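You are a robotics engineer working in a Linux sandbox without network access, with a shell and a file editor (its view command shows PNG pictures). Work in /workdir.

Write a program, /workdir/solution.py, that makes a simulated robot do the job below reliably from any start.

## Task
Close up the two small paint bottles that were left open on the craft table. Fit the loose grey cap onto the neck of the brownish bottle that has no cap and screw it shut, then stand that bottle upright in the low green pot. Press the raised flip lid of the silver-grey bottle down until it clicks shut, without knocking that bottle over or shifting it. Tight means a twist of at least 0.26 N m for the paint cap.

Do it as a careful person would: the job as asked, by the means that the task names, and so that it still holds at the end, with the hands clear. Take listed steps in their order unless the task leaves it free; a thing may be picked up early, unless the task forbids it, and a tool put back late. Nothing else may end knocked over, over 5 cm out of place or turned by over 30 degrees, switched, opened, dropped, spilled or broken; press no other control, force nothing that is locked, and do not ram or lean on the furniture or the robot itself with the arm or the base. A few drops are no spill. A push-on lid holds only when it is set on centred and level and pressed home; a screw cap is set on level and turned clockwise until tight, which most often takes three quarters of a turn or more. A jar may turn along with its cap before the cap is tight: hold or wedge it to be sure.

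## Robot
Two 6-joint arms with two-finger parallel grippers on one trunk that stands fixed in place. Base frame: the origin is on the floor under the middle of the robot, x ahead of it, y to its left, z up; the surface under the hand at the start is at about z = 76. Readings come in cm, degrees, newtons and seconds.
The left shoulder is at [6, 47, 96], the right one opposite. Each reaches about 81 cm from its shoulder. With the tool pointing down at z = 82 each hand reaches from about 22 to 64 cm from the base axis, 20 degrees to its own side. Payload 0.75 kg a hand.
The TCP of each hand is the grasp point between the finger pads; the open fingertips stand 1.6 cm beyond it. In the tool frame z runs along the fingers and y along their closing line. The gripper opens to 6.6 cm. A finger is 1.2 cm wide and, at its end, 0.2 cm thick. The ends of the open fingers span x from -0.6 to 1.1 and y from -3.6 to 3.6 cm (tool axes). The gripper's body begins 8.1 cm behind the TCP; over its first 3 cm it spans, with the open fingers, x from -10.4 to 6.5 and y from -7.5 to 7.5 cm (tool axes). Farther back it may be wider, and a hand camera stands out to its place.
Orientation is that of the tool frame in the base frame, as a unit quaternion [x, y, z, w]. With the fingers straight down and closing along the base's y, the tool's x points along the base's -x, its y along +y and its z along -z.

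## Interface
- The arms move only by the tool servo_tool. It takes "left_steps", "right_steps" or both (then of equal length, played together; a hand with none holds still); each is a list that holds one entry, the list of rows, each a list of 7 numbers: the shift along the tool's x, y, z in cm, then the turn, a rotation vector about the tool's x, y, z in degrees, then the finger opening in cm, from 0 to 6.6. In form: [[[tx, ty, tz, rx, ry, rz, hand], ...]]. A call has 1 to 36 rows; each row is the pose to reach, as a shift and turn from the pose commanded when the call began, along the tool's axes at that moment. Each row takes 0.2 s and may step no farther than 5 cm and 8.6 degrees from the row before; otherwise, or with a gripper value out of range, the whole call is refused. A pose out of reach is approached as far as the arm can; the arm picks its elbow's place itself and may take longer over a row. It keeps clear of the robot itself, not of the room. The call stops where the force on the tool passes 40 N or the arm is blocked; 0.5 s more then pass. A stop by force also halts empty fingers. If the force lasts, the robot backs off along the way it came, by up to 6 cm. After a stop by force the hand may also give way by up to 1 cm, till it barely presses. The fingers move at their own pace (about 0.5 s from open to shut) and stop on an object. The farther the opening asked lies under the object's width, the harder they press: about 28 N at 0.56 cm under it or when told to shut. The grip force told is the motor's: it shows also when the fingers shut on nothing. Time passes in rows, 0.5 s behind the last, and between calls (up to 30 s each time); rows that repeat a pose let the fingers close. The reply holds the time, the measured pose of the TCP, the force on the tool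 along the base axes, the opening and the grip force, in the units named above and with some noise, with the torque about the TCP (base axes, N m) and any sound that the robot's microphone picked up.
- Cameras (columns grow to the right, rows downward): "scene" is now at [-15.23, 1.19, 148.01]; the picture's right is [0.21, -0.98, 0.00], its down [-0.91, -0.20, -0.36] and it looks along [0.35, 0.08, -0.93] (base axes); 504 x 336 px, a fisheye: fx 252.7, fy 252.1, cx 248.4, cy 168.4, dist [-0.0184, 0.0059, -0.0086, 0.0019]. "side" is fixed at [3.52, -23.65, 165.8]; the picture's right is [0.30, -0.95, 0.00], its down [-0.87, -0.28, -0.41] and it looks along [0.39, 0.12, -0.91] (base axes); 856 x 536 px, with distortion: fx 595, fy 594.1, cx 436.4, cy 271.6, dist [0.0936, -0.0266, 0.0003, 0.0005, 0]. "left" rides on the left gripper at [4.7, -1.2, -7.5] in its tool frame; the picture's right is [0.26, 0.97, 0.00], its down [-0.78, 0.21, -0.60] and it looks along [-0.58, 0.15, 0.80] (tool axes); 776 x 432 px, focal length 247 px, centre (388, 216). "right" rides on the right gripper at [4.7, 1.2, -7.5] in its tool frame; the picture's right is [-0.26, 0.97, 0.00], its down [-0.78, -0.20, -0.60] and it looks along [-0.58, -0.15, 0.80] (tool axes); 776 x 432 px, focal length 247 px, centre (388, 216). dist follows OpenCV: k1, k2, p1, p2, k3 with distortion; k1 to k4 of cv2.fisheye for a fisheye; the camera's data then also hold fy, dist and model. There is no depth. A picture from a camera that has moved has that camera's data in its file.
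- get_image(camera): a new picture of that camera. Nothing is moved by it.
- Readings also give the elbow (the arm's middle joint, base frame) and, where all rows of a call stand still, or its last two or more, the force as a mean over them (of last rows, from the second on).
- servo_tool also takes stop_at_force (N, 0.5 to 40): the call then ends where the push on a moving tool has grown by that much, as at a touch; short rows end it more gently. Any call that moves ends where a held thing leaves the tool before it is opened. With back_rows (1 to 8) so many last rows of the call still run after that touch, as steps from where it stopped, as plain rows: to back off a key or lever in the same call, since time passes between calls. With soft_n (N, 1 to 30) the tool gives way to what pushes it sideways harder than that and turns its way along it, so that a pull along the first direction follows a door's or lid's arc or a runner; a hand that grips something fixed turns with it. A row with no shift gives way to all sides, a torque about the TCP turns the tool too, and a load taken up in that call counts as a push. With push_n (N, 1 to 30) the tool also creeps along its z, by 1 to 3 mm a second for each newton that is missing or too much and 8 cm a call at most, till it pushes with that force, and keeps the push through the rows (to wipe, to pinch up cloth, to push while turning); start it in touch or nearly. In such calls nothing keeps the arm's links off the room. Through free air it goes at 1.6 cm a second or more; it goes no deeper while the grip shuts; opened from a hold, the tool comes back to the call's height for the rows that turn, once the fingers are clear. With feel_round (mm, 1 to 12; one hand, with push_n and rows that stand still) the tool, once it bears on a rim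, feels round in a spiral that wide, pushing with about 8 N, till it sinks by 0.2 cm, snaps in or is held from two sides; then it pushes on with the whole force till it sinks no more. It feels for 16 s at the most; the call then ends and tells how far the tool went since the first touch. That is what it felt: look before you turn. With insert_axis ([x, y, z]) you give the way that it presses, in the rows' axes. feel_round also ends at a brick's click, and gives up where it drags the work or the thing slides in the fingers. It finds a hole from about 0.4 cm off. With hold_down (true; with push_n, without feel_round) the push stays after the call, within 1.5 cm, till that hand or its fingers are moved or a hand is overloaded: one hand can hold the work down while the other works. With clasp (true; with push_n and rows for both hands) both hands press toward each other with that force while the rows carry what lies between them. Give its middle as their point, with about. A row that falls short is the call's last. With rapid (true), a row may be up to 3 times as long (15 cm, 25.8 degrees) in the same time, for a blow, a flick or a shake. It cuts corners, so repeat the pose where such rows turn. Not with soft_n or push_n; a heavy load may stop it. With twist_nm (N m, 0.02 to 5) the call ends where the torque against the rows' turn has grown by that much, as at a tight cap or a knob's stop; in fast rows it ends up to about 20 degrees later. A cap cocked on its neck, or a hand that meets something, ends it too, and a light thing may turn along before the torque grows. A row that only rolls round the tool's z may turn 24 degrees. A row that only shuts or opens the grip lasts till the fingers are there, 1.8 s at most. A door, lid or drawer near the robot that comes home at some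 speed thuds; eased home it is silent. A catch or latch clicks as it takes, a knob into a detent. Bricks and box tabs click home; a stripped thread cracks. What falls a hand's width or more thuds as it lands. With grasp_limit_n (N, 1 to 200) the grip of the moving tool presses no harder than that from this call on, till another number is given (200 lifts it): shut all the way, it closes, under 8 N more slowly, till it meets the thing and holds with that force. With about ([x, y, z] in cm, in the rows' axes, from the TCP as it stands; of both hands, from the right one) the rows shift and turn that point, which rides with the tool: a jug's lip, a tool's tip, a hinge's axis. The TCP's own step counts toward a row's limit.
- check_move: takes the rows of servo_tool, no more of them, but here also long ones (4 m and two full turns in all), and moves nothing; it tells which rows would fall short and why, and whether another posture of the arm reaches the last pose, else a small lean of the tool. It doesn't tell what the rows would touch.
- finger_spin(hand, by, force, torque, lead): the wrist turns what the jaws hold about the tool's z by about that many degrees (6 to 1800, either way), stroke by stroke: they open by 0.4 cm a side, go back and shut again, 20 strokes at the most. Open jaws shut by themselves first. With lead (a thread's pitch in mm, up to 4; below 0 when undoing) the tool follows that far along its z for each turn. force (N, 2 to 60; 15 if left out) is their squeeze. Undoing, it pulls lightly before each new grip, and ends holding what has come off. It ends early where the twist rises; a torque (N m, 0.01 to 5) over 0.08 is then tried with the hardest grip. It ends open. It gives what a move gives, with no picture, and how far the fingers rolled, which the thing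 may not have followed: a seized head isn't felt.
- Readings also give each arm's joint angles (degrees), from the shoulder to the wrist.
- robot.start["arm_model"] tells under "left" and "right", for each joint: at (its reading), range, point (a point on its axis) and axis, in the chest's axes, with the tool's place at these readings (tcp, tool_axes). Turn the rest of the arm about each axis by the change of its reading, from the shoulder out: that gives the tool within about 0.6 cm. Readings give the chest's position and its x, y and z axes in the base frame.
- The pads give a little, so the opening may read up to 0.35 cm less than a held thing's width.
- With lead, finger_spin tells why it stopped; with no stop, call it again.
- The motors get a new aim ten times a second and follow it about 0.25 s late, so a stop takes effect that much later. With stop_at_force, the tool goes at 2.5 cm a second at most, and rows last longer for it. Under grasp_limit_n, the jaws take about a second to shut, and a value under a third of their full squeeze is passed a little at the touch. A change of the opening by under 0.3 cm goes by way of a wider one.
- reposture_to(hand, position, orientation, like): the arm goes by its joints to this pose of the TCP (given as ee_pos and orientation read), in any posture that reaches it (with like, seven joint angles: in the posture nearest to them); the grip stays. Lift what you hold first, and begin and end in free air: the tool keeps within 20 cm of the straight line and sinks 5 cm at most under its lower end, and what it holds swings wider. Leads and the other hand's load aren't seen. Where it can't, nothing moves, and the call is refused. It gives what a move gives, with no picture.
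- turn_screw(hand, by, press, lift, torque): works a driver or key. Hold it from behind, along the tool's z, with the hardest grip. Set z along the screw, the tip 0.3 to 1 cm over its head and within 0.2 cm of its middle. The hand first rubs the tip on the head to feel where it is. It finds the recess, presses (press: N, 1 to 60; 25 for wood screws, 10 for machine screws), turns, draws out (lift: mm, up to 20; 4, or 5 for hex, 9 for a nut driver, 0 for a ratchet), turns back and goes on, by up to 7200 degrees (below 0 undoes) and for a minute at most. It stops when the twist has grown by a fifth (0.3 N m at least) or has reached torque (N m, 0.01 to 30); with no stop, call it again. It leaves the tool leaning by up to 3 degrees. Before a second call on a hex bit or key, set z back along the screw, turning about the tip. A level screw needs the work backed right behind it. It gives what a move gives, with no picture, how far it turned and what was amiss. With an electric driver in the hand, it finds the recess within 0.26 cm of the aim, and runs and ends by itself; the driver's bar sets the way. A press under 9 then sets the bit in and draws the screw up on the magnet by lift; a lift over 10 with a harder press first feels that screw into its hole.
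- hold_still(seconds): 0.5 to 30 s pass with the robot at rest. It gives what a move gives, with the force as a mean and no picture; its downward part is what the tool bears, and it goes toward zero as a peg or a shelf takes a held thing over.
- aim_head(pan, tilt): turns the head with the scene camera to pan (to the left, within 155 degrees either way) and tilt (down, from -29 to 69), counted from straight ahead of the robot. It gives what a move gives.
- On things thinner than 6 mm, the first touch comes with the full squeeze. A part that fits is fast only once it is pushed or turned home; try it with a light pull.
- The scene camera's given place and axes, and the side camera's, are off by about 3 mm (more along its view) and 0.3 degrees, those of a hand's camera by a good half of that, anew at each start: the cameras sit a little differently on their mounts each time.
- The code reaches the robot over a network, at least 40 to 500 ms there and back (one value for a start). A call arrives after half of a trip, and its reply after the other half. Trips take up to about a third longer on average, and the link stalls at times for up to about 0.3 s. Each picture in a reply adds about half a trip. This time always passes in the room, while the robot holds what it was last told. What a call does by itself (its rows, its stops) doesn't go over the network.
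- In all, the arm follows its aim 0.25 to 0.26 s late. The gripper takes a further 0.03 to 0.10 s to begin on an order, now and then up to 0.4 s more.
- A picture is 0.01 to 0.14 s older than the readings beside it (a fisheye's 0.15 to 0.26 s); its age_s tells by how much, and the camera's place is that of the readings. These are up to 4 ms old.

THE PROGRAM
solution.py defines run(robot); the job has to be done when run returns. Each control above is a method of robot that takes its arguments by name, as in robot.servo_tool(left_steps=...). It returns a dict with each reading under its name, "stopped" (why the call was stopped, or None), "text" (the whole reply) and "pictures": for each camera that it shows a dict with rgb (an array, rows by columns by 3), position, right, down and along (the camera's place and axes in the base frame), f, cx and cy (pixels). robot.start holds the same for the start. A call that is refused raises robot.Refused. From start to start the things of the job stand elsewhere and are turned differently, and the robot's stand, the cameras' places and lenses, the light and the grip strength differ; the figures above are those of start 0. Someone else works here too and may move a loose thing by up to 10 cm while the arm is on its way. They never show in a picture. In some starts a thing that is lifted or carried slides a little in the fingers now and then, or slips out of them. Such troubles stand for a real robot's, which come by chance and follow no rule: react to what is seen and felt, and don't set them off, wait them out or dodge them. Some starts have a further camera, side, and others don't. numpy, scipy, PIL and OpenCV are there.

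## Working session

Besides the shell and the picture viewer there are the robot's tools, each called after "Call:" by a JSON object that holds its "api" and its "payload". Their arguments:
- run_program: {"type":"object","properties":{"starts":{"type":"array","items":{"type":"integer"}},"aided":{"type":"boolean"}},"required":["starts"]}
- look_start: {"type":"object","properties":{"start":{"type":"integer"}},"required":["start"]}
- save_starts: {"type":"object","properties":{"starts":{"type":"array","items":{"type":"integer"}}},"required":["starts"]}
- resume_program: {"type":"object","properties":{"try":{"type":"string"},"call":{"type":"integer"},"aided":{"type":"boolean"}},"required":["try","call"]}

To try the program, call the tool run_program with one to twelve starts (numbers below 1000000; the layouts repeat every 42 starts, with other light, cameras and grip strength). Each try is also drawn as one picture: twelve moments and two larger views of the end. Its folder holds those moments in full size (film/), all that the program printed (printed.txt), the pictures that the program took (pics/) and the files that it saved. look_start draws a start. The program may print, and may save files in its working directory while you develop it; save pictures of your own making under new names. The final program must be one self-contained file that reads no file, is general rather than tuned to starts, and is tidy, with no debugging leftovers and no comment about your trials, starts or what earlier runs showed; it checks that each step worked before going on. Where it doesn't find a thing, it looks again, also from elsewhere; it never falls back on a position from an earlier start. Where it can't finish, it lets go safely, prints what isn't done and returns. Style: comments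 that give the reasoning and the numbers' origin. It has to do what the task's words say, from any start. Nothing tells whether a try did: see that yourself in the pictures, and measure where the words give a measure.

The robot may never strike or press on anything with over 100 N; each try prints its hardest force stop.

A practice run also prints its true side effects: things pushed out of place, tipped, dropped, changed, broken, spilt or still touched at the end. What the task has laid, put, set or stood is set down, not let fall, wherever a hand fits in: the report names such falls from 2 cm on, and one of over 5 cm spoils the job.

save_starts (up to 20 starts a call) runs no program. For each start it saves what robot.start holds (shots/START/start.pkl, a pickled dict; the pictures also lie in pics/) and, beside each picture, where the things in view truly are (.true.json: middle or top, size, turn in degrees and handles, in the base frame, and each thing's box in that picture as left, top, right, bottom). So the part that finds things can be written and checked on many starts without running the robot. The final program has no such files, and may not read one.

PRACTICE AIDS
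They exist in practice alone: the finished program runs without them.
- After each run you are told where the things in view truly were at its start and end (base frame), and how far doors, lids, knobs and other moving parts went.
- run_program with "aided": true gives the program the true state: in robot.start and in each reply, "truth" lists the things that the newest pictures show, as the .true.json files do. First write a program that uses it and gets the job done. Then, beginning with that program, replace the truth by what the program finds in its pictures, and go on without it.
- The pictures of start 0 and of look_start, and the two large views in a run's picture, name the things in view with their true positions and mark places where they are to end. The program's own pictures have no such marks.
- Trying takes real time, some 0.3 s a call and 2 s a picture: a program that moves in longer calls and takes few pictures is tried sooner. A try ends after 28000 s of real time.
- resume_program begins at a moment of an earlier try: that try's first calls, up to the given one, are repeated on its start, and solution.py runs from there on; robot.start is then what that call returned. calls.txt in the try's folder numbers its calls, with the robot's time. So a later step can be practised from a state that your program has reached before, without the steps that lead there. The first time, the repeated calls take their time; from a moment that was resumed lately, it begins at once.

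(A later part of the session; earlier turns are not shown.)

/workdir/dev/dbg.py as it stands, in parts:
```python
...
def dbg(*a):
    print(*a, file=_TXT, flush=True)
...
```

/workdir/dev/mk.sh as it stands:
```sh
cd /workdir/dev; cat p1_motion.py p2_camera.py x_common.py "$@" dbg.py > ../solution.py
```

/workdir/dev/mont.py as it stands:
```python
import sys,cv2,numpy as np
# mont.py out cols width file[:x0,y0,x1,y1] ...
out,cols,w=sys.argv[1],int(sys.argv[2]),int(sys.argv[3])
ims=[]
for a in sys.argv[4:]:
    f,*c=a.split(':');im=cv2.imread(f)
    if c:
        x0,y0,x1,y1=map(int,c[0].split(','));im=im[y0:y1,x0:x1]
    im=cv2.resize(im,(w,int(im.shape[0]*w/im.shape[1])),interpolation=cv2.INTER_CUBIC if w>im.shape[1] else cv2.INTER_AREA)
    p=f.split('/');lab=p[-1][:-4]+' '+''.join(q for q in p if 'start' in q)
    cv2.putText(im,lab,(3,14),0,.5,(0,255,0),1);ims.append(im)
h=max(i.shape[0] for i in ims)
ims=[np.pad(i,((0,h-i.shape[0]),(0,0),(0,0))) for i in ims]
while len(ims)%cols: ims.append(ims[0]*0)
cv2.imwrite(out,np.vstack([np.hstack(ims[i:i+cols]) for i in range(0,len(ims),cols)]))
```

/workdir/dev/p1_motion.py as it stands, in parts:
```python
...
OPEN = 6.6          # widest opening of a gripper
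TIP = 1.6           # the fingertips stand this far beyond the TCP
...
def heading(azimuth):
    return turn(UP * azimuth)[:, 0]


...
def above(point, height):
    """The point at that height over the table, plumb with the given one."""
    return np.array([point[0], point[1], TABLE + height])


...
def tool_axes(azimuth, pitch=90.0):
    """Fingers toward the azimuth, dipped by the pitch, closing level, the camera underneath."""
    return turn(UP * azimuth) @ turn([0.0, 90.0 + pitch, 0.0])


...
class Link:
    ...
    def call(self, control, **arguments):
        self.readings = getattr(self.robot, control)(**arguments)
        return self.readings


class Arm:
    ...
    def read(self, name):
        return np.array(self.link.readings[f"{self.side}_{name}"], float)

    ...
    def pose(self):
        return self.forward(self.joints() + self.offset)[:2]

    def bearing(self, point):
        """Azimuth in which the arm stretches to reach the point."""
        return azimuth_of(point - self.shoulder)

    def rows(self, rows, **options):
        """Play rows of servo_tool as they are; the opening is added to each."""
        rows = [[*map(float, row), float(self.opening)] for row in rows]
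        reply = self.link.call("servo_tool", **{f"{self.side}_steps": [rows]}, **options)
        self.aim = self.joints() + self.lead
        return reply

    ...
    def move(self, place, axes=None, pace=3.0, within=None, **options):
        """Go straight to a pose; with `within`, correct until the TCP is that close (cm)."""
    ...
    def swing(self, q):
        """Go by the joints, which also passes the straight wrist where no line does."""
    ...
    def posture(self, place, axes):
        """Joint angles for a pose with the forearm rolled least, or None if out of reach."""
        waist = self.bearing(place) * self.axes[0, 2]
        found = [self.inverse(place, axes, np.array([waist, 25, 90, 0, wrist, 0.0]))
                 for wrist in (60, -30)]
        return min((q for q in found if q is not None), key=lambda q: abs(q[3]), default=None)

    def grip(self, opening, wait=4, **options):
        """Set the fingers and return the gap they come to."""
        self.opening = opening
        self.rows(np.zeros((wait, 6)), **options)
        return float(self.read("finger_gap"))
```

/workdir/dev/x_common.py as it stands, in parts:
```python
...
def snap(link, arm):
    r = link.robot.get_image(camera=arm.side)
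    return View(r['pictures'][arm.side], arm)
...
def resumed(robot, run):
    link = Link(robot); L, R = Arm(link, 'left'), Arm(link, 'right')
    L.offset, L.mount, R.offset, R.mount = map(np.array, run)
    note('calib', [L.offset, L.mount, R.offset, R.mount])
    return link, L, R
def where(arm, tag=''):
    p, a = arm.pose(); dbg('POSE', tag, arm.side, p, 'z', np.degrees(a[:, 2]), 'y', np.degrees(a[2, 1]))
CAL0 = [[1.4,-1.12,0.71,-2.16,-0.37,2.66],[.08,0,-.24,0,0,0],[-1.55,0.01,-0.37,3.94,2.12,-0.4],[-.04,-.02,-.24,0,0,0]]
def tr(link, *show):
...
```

```bash
cd /workdir/runs/010*; grep '^S' dbg.txt | tr -s ' ' | tr -d ',[]'; grep -i 'sound\|heard\|crack\|click' dbg.txt | cut -c1-400
```

```text
S first 34.91 -4.28 86.34 q6 166.2 Tz 0.08 g 2.6 (35.5 -4.2 80.7 -39.0 0) (35.5 -4.2 85.1 70.0 0) 
S open 35.25 -4.11 86.3  q6 61.7 Tz 0.1 g 5.52 (35.4 -4.3 80.7 -39.0 0) (35.4 -4.3 85.1 70.0 0) 
S shut 35.23 -4.08 86.33 q6 62.0 Tz -0.05 g 2.69 (35.3 -4.3 80.7 -39.0 1) (35.3 -4.4 85.1 69.0 1) 
S turn 35.28 -4.22 86.28 q6 96.5 Tz 0.07 g 2.69 (35.4 -4.2 80.7 -39.0 1) (35.4 -4.3 85.1 35.0 1) 
S turn 35.26 -4.2 86.25 q6 131.8 Tz 0.06 g 2.69 (35.6 -4.1 80.7 -39.0 0) (35.6 -4.2 85.1 0.0 1) 
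S turn 35.14 -4.12 86.21 q6 166.5 Tz 0.12 g 2.69 (35.7 -4.1 80.7 -39.0 0) (35.6 -4.1 85.0 -35.0 0) 
S open 35.13 -4.12 86.25 q6 62.7 Tz -0.07 g 5.49 (35.3 -4.3 80.7 -39.0 0) (35.3 -4.3 85.0 -36.0 0) 
S shut 35.12 -4.11 86.3  q6 62.6 Tz -0.05 g 2.62 (35.3 -4.3 80.7 -40.0 0) (35.3 -4.3 85.0 -35.0 0) 
S turn 35.14 -4.17 86.28 q6 97.2 Tz 0.08 g 2.62 (35.4 -4.2 80.8 -39.0 0) (35.4 -4.3 85.1 -70.0 0) 
S turn 35.1 -4.21 86.29 q6 132.0 Tz 0.09 g 2.62 (35.5 -4.2 80.8 -39.0 0) (35.5 -4.2 85.1 -105.0 0) 
S turn 35.05 -4.18 86.33 q6 167.0 Tz 0.08 g 2.62 (35.6 -4.2 80.8 -39.0 0) (35.6 -4.2 85.1 -140.0 0) 
S open 35.16 -4.16 86.18 q6 63.1 Tz 0.09 g 5.52 (35.3 -4.3 80.8 -40.0 0) (35.3 -4.3 85.0 -140.0 0) 
S shut 35.12 -4.14 86.13 q6 63.3 Tz -0.02 g 2.62 (35.2 -4.3 80.7 -40.0 1) (35.3 -4.4 85.0 -140.0 1) 
S turn 35.05 -4.27 86.09 q6 97.5 Tz 0.11 g 2.62 (35.3 -4.3 80.7 -40.0 1) (35.3 -4.3 84.9 -174.0 1) 
S turn 34.94 -4.24 86.07 q6 127.1 Tz -0.13 g 2.6 (35.3 -4.2 80.7 -42.0 1) (35.3 -4.2 84.9 159.0 1) stopped in row 7 (right hand): the torque grew by the amount asked; th 
S step 34.92 -4.24 86.07 q6 128.5 Tz 0.39 g 2.6 (35.3 -4.2 80.7 -42.0 1) (35.3 -4.2 84.9 158.0 1) 
S step 34.88 -4.23 86.06 q6 132.6 Tz 0.51 g 2.6 (35.3 -4.2 80.7 -43.0 1) (35.3 -4.2 84.9 155.0 1) 
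S step 34.88 -4.19 86.05 q6 136.3 Tz 0.48 g 2.6 (35.3 -4.2 80.7 -43.0 1) (35.3 -4.2 84.9 153.0 1) 
S step 34.78 -4.13 86.05 q6 141.1 Tz 0.32 g 2.62 (35.2 -4.1 80.7 -46.0 1) (35.2 -4.2 84.9 149.0 1) 
S step 34.76 -4.07 86.06 q6 144.9 Tz 0.37 g 2.62 (35.2 -4.1 80.7 -49.0 1) (35.2 -4.1 84.9 146.0 1) 
S step 34.64 -4. 86.05 q6 148.8 Tz 0.37 g 2.62 (35.1 -4.0 80.7 -53.0 1) (35.1 -4.0 84.9 142.0 1) 
S step 34.6 -3.98 86.05 q6 151.7 Tz 0.59 g 2.62 (35.1 -3.9 80.7 -55.0 1) (35.1 -4.0 84.9 139.0 1) 
S step 34.59 -3.98 86.05 q6 156.0 Tz 0.57 g 2.62 (35.1 -3.9 80.7 -55.0 1) (35.1 -4.0 84.9 135.0 1) 
S step 34.59 -3.98 86.06 q6 159.7 Tz 0.63 g 2.63 (35.1 -3.9 80.7 -55.0 1) (35.1 -4.0 84.9 133.0 1) 
S step 34.59 -3.98 86.06 q6 164.2 Tz 0.47 g 2.65 (35.1 -3.9 80.7 -55.0 1) (35.1 -4.0 84.9 133.0 1) 
S step 34.59 -3.99 86.06 q6 168.1 Tz 0.51 g 2.66 (35.1 -3.9 80.7 -55.0 1) (35.1 -4.0 84.9 133.0 1) 
S step 34.59 -3.99 86.06 q6 172.2 Tz 0.43 g 2.67 (35.1 -3.9 80.7 -55.0 1) (35.2 -4.0 84.9 133.0 1) 
```

```bash
cd /workdir/dev; cat > x5.py <<'E'
def st(link, L, R, tag):
    T = {t['name']: t for t in link.readings['truth']}
    p, a = R.pose()
    b = T['silver paint bottle']
    dbg('S', tag, p + TIP * a[:, 2] + .5 * a[:, 0], 'F', R.read('ft_force'), b['centre'], b['yaw'], b['tilt'], T['silver bottle flip lid']['now'], (link.readings['stopped'] or '')[:70], [l for l in link.readings['text'].split('\n') if 'click' in l])
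def run(robot):
    link, L, R = resumed(robot, CAL0)
    link.call('aim_head', pan=-14, tilt=50)
    L.move(np.array([34, 16, 98.]), tool_axes(-50, 55)); robot.get_image(camera='scene')
    link.call('hold_still', seconds=.5)
    b = tr(link)['silver']; u = heading(-17.5)
    ax = tool_axes(R.bearing(b), 55)
    tip = TIP * ax[:, 2] + .5 * ax[:, 0]
    R.move(above(b, 17) - 8 * heading(R.bearing(b)), ax); snap(link, R)
    la = tool_axes(L.bearing(b), 11); back = heading(L.bearing(b))
    L.move(above(b, 17) - 10 * back, tool_axes(L.bearing(b), 55)); snap(link, L)
    L.swing(L.posture(above(b, 10) - 8 * back, la)); where(L); snap(link, L)
    L.move(above(b, 5.5) - 5 * back, la, pace=1.5, within=.2); snap(link, L)
    L.move(above(b, 5.5), la, pace=1, within=.1); where(L)
    L.grip(0); st(link, L, R, 'held'); snap(link, R)
    R.move(above(b, 15) + 3.3 * u - tip, ax, within=.2)
    R.move(above(b, 11.7) + 3.3 * u - tip, ax, pace=1, within=.15); st(link, L, R, 'behind'); snap(link, R)
    for x, z in [(2, 11.7), (1, 11.7), (0, 11.7), (-.5, 11.4), (-.7, 11), (-.7, 10.7)]:
        R.move(above(b, z) + x * u - tip, ax, pace=.3); st(link, L, R, 'arc')
    snap(link, R)
    for k in range(12):
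        R.rows([np.r_[ax.T @ [0, 0, -.15], 0, 0, 0], np.r_[ax.T @ [0, 0, -.3], 0, 0, 0]]); st(link, L, R, 'press')
        if 'click' in link.readings['text']: break
    snap(link, R)
    R.move(above(b, 15) - tip, ax, pace=1, within=.5); st(link, L, R, 'up')
    R.move(above(b, 15) - 6 * heading(R.bearing(b)), ax); snap(link, R)
    L.grip(OPEN); st(link, L, R, 'open')
    L.move(above(b, 6) - 7 * back, la, pace=1); st(link, L, R, 'away'); snap(link, L)
E
sh mk.sh x5.py
```

```text
(no output)
```

Call:
{"api": "run_program", "payload": {"starts": [0], "aided": true}}

```text
start 0: the program ran to its end; ended at 60 s after 52 calls; force stops 0; side effects: none; picture: runs/011_start0/film.png
truly, at the start (base frame, cm): stone taupe paint bottle middle [43.7, -17.0, 80.7], turned -36.0 degrees; water pot top [34.3, -37.6, 76.4], turned -153.0 degrees; silver bottle flip lid middle [48.2, -1.4, 87.2], turned to 70.0 degrees (shut 0.0, open 150.0); paint cap middle [47.0, -1.0, 84.9], turned 180.0 degrees; silver paint bottle middle [47.0, -1.0, 80.7], turned 180.0 degrees; water pot middle [34.3, -37.6, 79.2], turned -153.0 degrees; stone taupe bottle flip lid middle [47.0, -27.0, 78.0], turned to -0.0 degrees (shut 0.0, open 150.0); paint cap middle [47.0, -27.0, 76.8], turned 180.0 degrees; flat paintbrush middle [57.8, -19.7, 77.2], turned 0.0 degrees; red paint dish middle [45.0, -63.0, 77.3], turned 180.0 degrees; blank canvas middle [63.0, -56.0, 76.8], turned -92.0 degrees; clay heart middle [64.4, -11.6, 77.4], turned 180.0 degrees; tea biscuit middle [67.5, 18.8, 79.2], turned 177.0 degrees; tea biscuit middle [68.2, 17.2, 79.0], turned 177.0 degrees; grape middle [69.1, 14.1, 78.5], turned 180.0 degrees; grape middle [70.4, 13.3, 79.9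], turned 180.0 degrees
truly, at the end (base frame, cm): stone taupe paint bottle middle [43.7, -17.0, 80.7], turned -36.0 degrees; water pot top [34.3, -37.6, 76.4], turned -153.0 degrees; silver bottle flip lid middle [48.3, -1.4, 87.2], turned to 70.0 degrees (shut 0.0, open 150.0); silver paint bottle middle [47.2, -1.1, 80.7], turned -180.0 degrees; paint cap middle [47.2, -1.1, 84.9], turned -180.0 degrees; flat paintbrush middle [57.8, -19.7, 77.2], turned 0.0 degrees; stone taupe bottle flip lid middle [47.0, -27.0, 78.0], turned to -0.0 degrees (shut 0.0, open 150.0); paint cap middle [47.0, -27.0, 76.8], turned 180.0 degrees; clay heart middle [64.4, -11.6, 77.4], turned 180.0 degrees; grape middle [69.1, 14.1, 78.5], turned 180.0 degrees; tea biscuit middle [68.2, 17.2, 79.0], turned 177.0 degrees; tea biscuit middle [67.5, 18.8, 79.2], turned 177.0 degrees; grape middle [70.4, 13.3, 79.9], turned 180.0 degrees; grape middle [71.7, 11.6, 80.7], turned 180.0 degrees; grape middle [71.4, 14.9, 80.6], turned 180.0 degrees; tea biscuit middle [69.3, 19.5, 78.9], turned 177.0 degrees
truly, parts that move: silver bottle flip lid turns from 0 (shut) to 150 (open) degrees: 70 at the start, 70 to 70 on the way, 70 at the end; stone taupe bottle flip lid turns from 0 (shut) to 150 (open) degrees: -0 at the start, -0 to -0 on the way, -0 at the end; raw sienna bottle flip lid turns from 0 (shut) to 150 (open) degrees: 0 at the start, 0 to 0 on the way, 0 at the end
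```

```bash
cd /workdir/runs/011*; grep '^S' dbg.txt | tr -s ' ' | tr -d ',[]'; grep -i 'sound\|heard\|crack\|click' dbg.txt | cut -c1-400; cd pics; ls *.png | tr '\n' ' '; python3 /workdir/dev/mont.py /tmp/a.png 3 500 $(ls *left.png *right.png | grep -v ^000 | sort | sed -n '1,2p;4,7p;9,11p' | sed 's/$/:238,20,538,320/')
```

```text
S held 42.15 -6.64 91.35 F -3. -4. 1.7 47.1 -1.0 80.7 -180.0 0 70.0 
S behind 50.21 -1.97 87.71 F 17.1 18.9 -2.9 47.2 -1.0 80.7 -180.0 0 70.0 
S arc 48.93 -1.5 87.87 F 16.2 16.6 -2.6 47.2 -1.0 80.7 -180.0 0 70.0 
S arc 47.96 -1.35 87.62 F 16.5 16.8 -3.6 47.2 -1.0 80.7 -180.0 0 70.0 
S arc 46.97 -1.03 87.76 F 15.2 17.5 -3.2 47.2 -1.0 80.7 -180.0 0 70.0 
S arc 46.5 -0.83 87.45 F 13.2 14.8 -1.4 47.2 -1.0 80.7 -180.0 0 70.0 
S arc 46.34 -0.69 87.31 F 5.2 5.2 4.9 47.2 -1.0 80.7 -180.0 0 70.0 
S arc 46.21 -0.82 86.71 F -6. -8.1 1.8 47.2 -1.0 80.7 -180.0 0 70.0 
S press 46.19 -0.84 86.45 F -4.8 -4.2 3.6 47.2 -1.1 80.7 -180.0 0 70.0 
S press 46.29 -0.8 86.28 F 0.1 0.3 5.6 47.2 -1.1 80.7 -180.0 0 70.0 
S press 46.34 -0.83 85.9  F -0.7 -0.5 4.7 47.2 -1.1 80.7 -180.0 0 70.0 
S press 46.36 -0.83 85.64 F -0.7 -0.6 4.7 47.2 -1.1 80.7 -180.0 0 70.0 
S press 46.44 -0.72 85.43 F 3.2 3.5 6.9 47.2 -1.1 80.7 -180.0 0 70.0 
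S press 46.45 -0.76 85.19 F 0.1 1.4 5.6 47.2 -1.1 80.7 -180.0 0 70.0 
S press 46.51 -0.75 84.87 F 1.3 3.2 4.9 47.2 -1.1 80.7 -180.0 0 70.0 
S press 46.52 -0.72 84.52 F 2.2 2.1 5.8 47.2 -1.1 80.7 -180.0 0 70.0 
S press 46.52 -0.79 84.15 F 1. 1.9 5.5 47.2 -1.1 80.7 -180.0 0 70.0 
S press 46.58 -0.76 83.87 F 2. 3.1 5.4 47.2 -1.1 80.7 -180.0 0 70.0 
S press 46.59 -0.76 83.6  F 2. 2.7 5.5 47.2 -1.1 80.7 -180.0 0 70.0 
S press 46.61 -0.75 83.33 F 2.1 1.4 6.  47.2 -1.1 80.7 -180.0 0 70.0 
S up 47.09 -1.09 91.  F -2.1 -0.5 -8.8 47.2 -1.1 80.7 -180.0 0 70.0 
S open 43.3 -4.9 89.93 F 10.7 13.3 -3.5 47.2 -1.1 80.7 -180.0 0 70.0 
S away 43.28 -4.92 89.96 F  9.9 11.4 -4.  47.2 -1.1 80.7 -180.0 0 70.0 
000_left.png 000_right.png 000_scene.png 000_side.png 003_scene.png 006_right.png 009_left.png 011_left.png 014_left.png 018_right.png 029_right.png 038_right.png 053_right.png 058_right.png 061_left.png 
```

View /tmp/a.png

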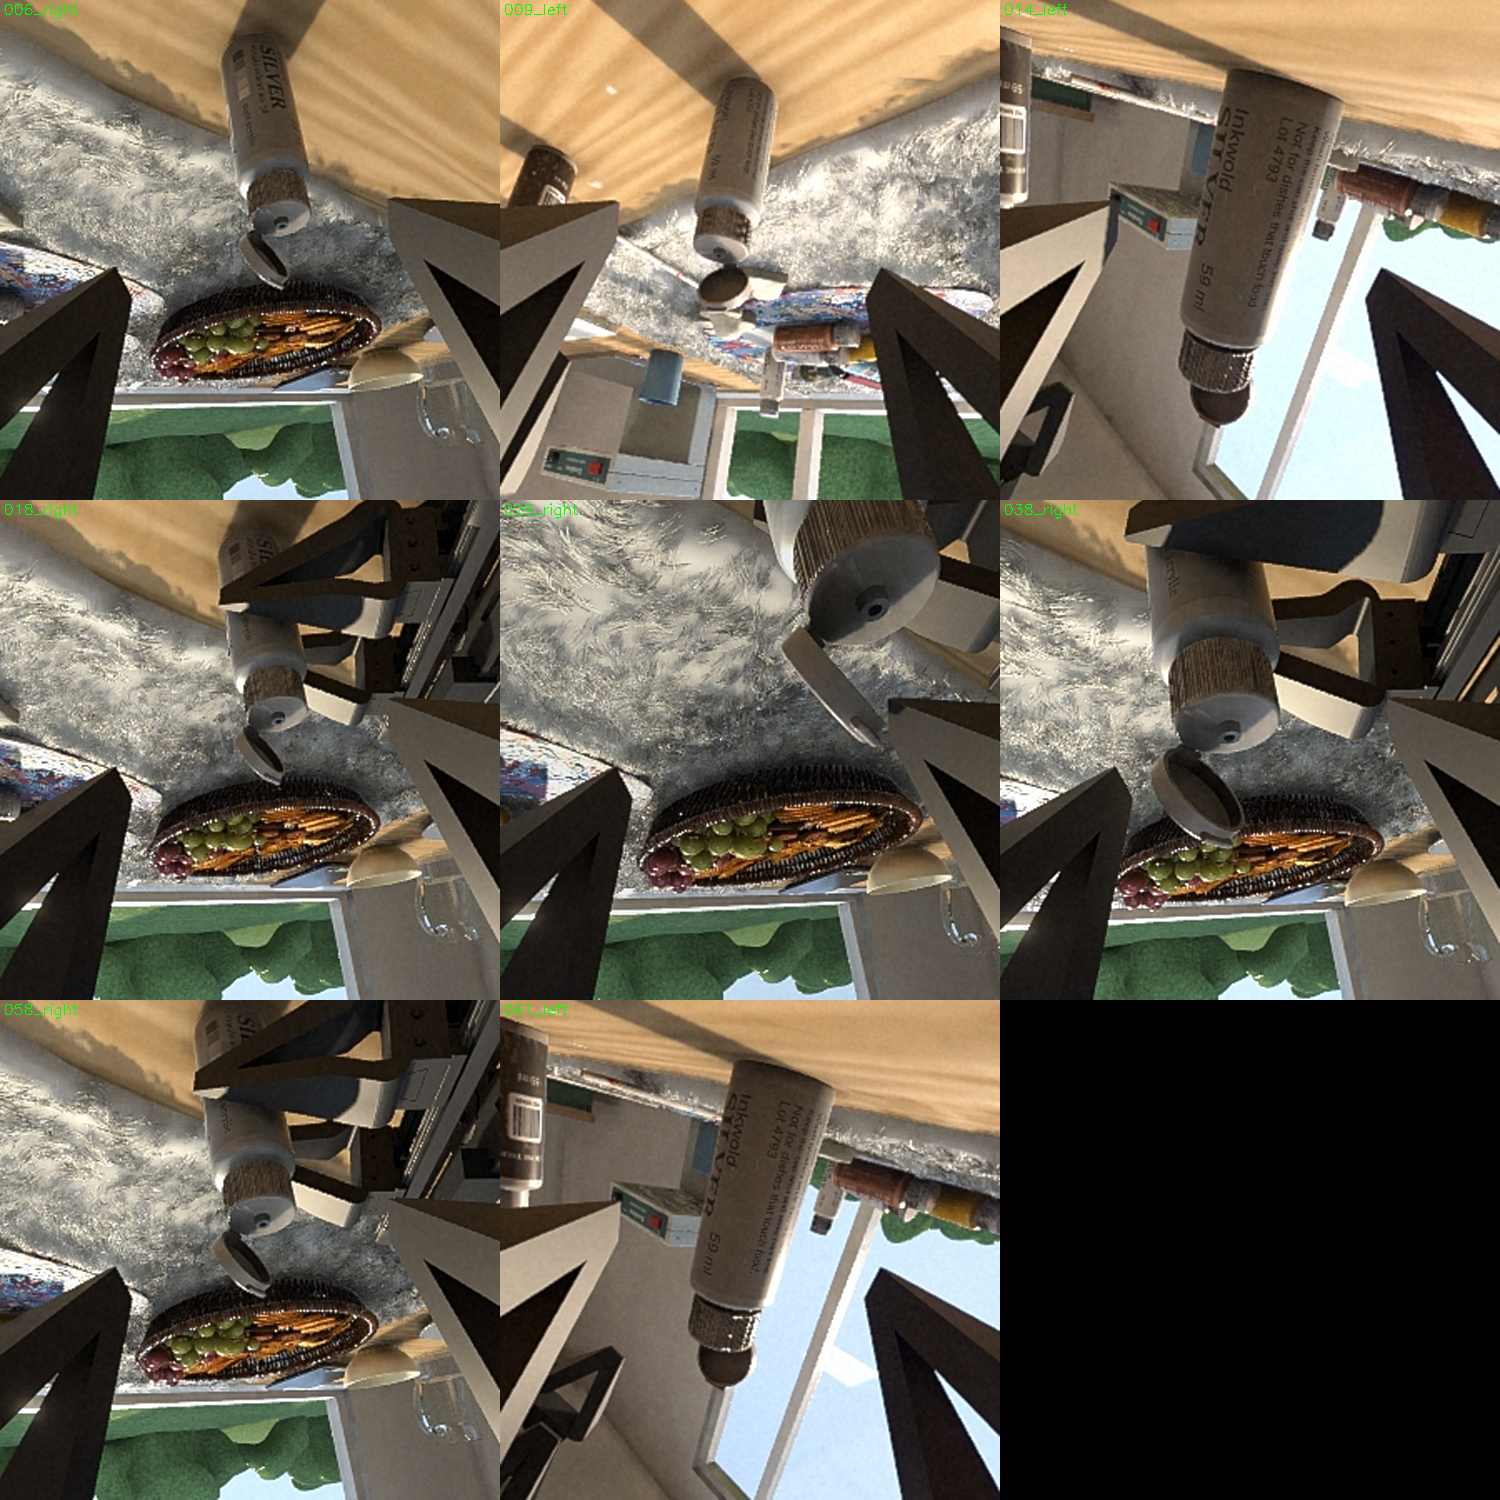

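```bash
cd /workdir && ls dev runs && cat dev/p1_motion.py
```

```text
dev:
ba0.py
ba1.py
ba_004_start0.pkl
common.py
dbg.py
lib0.py
mk.sh
mont.py
p1_motion.py
p2_camera.py
x1.py
x2.py
x3.py
x4.py
x5.py
x_common.py

runs:
003_start0
004_start0
004_start1
004_start2
005_start0
006_start0
006_start3
007_start0
008_start0
009_start0
010_start0
011_start0
import cv2
import numpy as np
from scipy import ndimage, sparse
from scipy.spatial.transform import Rotation

UP = np.array([0.0, 0.0, 1.0])
TABLE = 76.0        # height of the table top
OPEN = 6.6          # widest opening of a gripper
TIP = 1.6           # the fingertips stand this far beyond the TCP


class Trouble(Exception):
    """A step did not work; the text says what was seen or felt."""


# ---------------------------------------------------------------- geometry

def unit(v):
    return v / np.maximum(np.linalg.norm(v, axis=-1, keepdims=True), 1e-9)


def turn(rotvec):
    """Rotation matrix of a rotation vector in degrees."""
    return Rotation.from_rotvec(rotvec, degrees=True).as_matrix()


def rotvec(matrix):
    return Rotation.from_matrix(matrix).as_rotvec(degrees=True)


def heading(azimuth):
    return turn(UP * azimuth)[:, 0]


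def azimuth_of(v):
    return np.degrees(np.arctan2(v[1], v[0]))


def wrap(angle, period=360.0):
    return (angle + period / 2) % period - period / 2


def above(point, height):
    """The point at that height over the table, plumb with the given one."""
    return np.array([point[0], point[1], TABLE + height])


def apart(a, b):
    """Distance in the table's plane."""
    return np.linalg.norm(np.asarray(a)[..., :2] - np.asarray(b)[..., :2], axis=-1)


def tool_axes(azimuth, pitch=90.0):
    """Fingers toward the azimuth, dipped by the pitch, closing level, the camera underneath."""
    return turn(UP * azimuth) @ turn([0.0, 90.0 + pitch, 0.0])


# ---------------------------------------------------------------- the arms

class Link:
    """The robot together with its newest readings."""

    def __init__(self, robot):
        self.robot = robot
        self.readings = robot.start

    def call(self, control, **arguments):
        self.readings = getattr(self.robot, control)(**arguments)
        return self.readings


class Arm:
    """One arm, steered by where its tool truly is."""

    JOINTS = [0, 1, 3, 4, 5, 6]     # the third of the seven listed joints is a dummy
    # Friction: a joint follows only once its command leads it by this many degrees (measured
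    # lag of the readings, less a fifth so that reversing does not overshoot).
    LEAD_DOWN = np.array([-0.06, -1.45, -0.25, -0.1, -0.1, -0.1])
    LEAD_UP = np.array([0.06, 0.45, 0.25, 0.1, 0.1, 0.1])

    def __init__(self, link, side):
        self.link, self.side = link, side
        model = link.readings["arm_model"][side]
        chest = np.array(link.readings["chest position"])
        self.zero = np.array(model["at"])[self.JOINTS]
        self.limits = np.array(model["range"])[self.JOINTS]
        self.points = np.array(model["point"])[self.JOINTS] + chest
        self.axes = unit(np.array(model["axis"])[self.JOINTS])
        self.tcp = np.array(model["tcp"]) + chest
        self.tool = turn(rotvec(np.array(model["tool_axes"]).T))
        self.shoulder = self.points[1]
        self.offset = np.zeros(6)   # true joint angles less their readings
        self.mount = np.zeros(6)    # shift and turn of the camera on its mount
        self.lead = np.zeros(6)     # commanded joint angles less their readings
        self.opening = OPEN
        self.aim = self.joints()

    def read(self, name):
        return np.array(self.link.readings[f"{self.side}_{name}"], float)

    def forward(self, q):
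        """Place, axes and Jacobian (cm and degrees per degree) of the tool at joint angles q."""
        rot, shift, axes, points = np.eye(3), np.zeros(3), [], []
        for axis, point, step in zip(self.axes, self.points,
                                     turn(self.axes * (q - self.zero)[:, None])):
            axes.append(rot @ axis)
            points.append(rot @ point + shift)
            shift = shift + rot @ (point - step @ point)
            rot = rot @ step
        place = rot @ self.tcp + shift
        jacobian = np.hstack([np.radians(np.cross(axes, place - np.array(points))), axes]).T
        return place, rot @ self.tool, jacobian

    def inverse(self, place, axes, q):
        """Joint angles near q that give this pose, or None if it is out of reach."""
        for _ in range(40):
            now, now_axes, jacobian = self.forward(q)
            miss = np.r_[place - now, rotvec(axes @ now_axes.T)]
            if np.abs(miss).max() < 0.004:
                break
            step = np.linalg.solve(jacobian.T @ jacobian + 1e-4 * np.eye(6), jacobian.T @ miss)
            q = q + step / max(1.0, np.abs(step).max() / 15)
        inside = np.all((q > self.limits[:, 0]) & (q < self.limits[:, 1]))
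        return q if inside and np.abs(miss).max() < 0.1 else None

    def joints(self):
        """Joint readings, sharpened by the TCP's reading, which is rounded more finely."""
        q = self.read("joint angles")[self.JOINTS]
        place, _, jacobian = self.forward(q)
        return q + np.linalg.pinv(jacobian[:3], rcond=0.05) @ (self.read("ee_pos") - place)

    def pose(self):
        return self.forward(self.joints() + self.offset)[:2]

    def bearing(self, point):
        """Azimuth in which the arm stretches to reach the point."""
        return azimuth_of(point - self.shoulder)

    def rows(self, rows, **options):
        """Play rows of servo_tool as they are; the opening is added to each."""
        rows = [[*map(float, row), float(self.opening)] for row in rows]
        reply = self.link.call("servo_tool", **{f"{self.side}_steps": [rows]}, **options)
        self.aim = self.joints() + self.lead
        return reply

    def follow(self, path, **options):
        """Run through true joint angles, each joint's command leading it across its friction."""
        for first in range(0, len(path), 30):
            start, start_axes, _ = self.forward(self.aim)
            q, rows = self.joints(), []
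            for target in np.array(path[first:first + 30]) - self.offset:
                self.lead = np.clip(self.lead + 8 * (target - q), self.LEAD_DOWN, self.LEAD_UP)
                place, axes, _ = self.forward(target + self.lead)
                row = np.r_[start_axes.T @ (place - start), rotvec(start_axes.T @ axes)]
                last = rows[-1] if rows else np.zeros(6)
                if np.linalg.norm(rotvec(turn(last[3:]).T @ turn(row[3:]))) > 8.4:
                    rows.append((last + row) / 2)
                rows.append(row)
                q = target
            reply = self.rows(rows + rows[-1:], **options)
            if reply["stopped"]:
                break
        return reply

    def line(self, place, axes, pace, q=None):
        """Joint angles along the straight way to a pose, pace cm or 6 degrees a row."""
        q = self.joints() + self.offset if q is None else q
        start, start_axes, _ = self.forward(q)
        swing = rotvec(axes @ start_axes.T)
        count = int(max(np.linalg.norm(place - start) / pace, np.linalg.norm(swing) / 6)) + 1
        path = []
        for part in np.arange(1, count + 1) / count:
            q = self.inverse(start + part * (place - start), turn(part * swing) @ start_axes, q)
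            if q is None:
                raise Trouble(f"the {self.side} arm does not reach {np.round(place)}")
            path.append(q)
        return path

    def move(self, place, axes=None, pace=3.0, within=None, **options):
        """Go straight to a pose; with `within`, correct until the TCP is that close (cm)."""
        axes = self.pose()[1] if axes is None else axes
        for _ in range(10):
            reply = self.follow(self.line(place, axes, pace), **options)
            if reply["stopped"] or not within or np.linalg.norm(self.pose()[0] - place) < within:
                break
        return reply

    def swing(self, q):
        """Go by the joints, which also passes the straight wrist where no line does."""
        start = self.joints() + self.offset
        path = [start]
        poses = [self.forward(start)]
        for angles in np.linspace(start, q, 200):
            place, axes, _ = pose = self.forward(angles)
            if (np.linalg.norm(place - poses[-1][0]) > 2.5 or np.abs(angles - path[-1]).max() > 7
                    or np.linalg.norm(rotvec(axes @ poses[-1][1].T)) > 5):
                path.append(angles)
                poses.append(pose)
        return self.follow(path[1:] + [q])

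    def posture(self, place, axes):
        """Joint angles for a pose with the forearm rolled least, or None if out of reach."""
        waist = self.bearing(place) * self.axes[0, 2]
        found = [self.inverse(place, axes, np.array([waist, 25, 90, 0, wrist, 0.0]))
                 for wrist in (60, -30)]
        return min((q for q in found if q is not None), key=lambda q: abs(q[3]), default=None)

    def grip(self, opening, wait=4, **options):
        """Set the fingers and return the gap they come to."""
        self.opening = opening
        self.rows(np.zeros((wait, 6)), **options)
        return float(self.read("finger_gap"))
```

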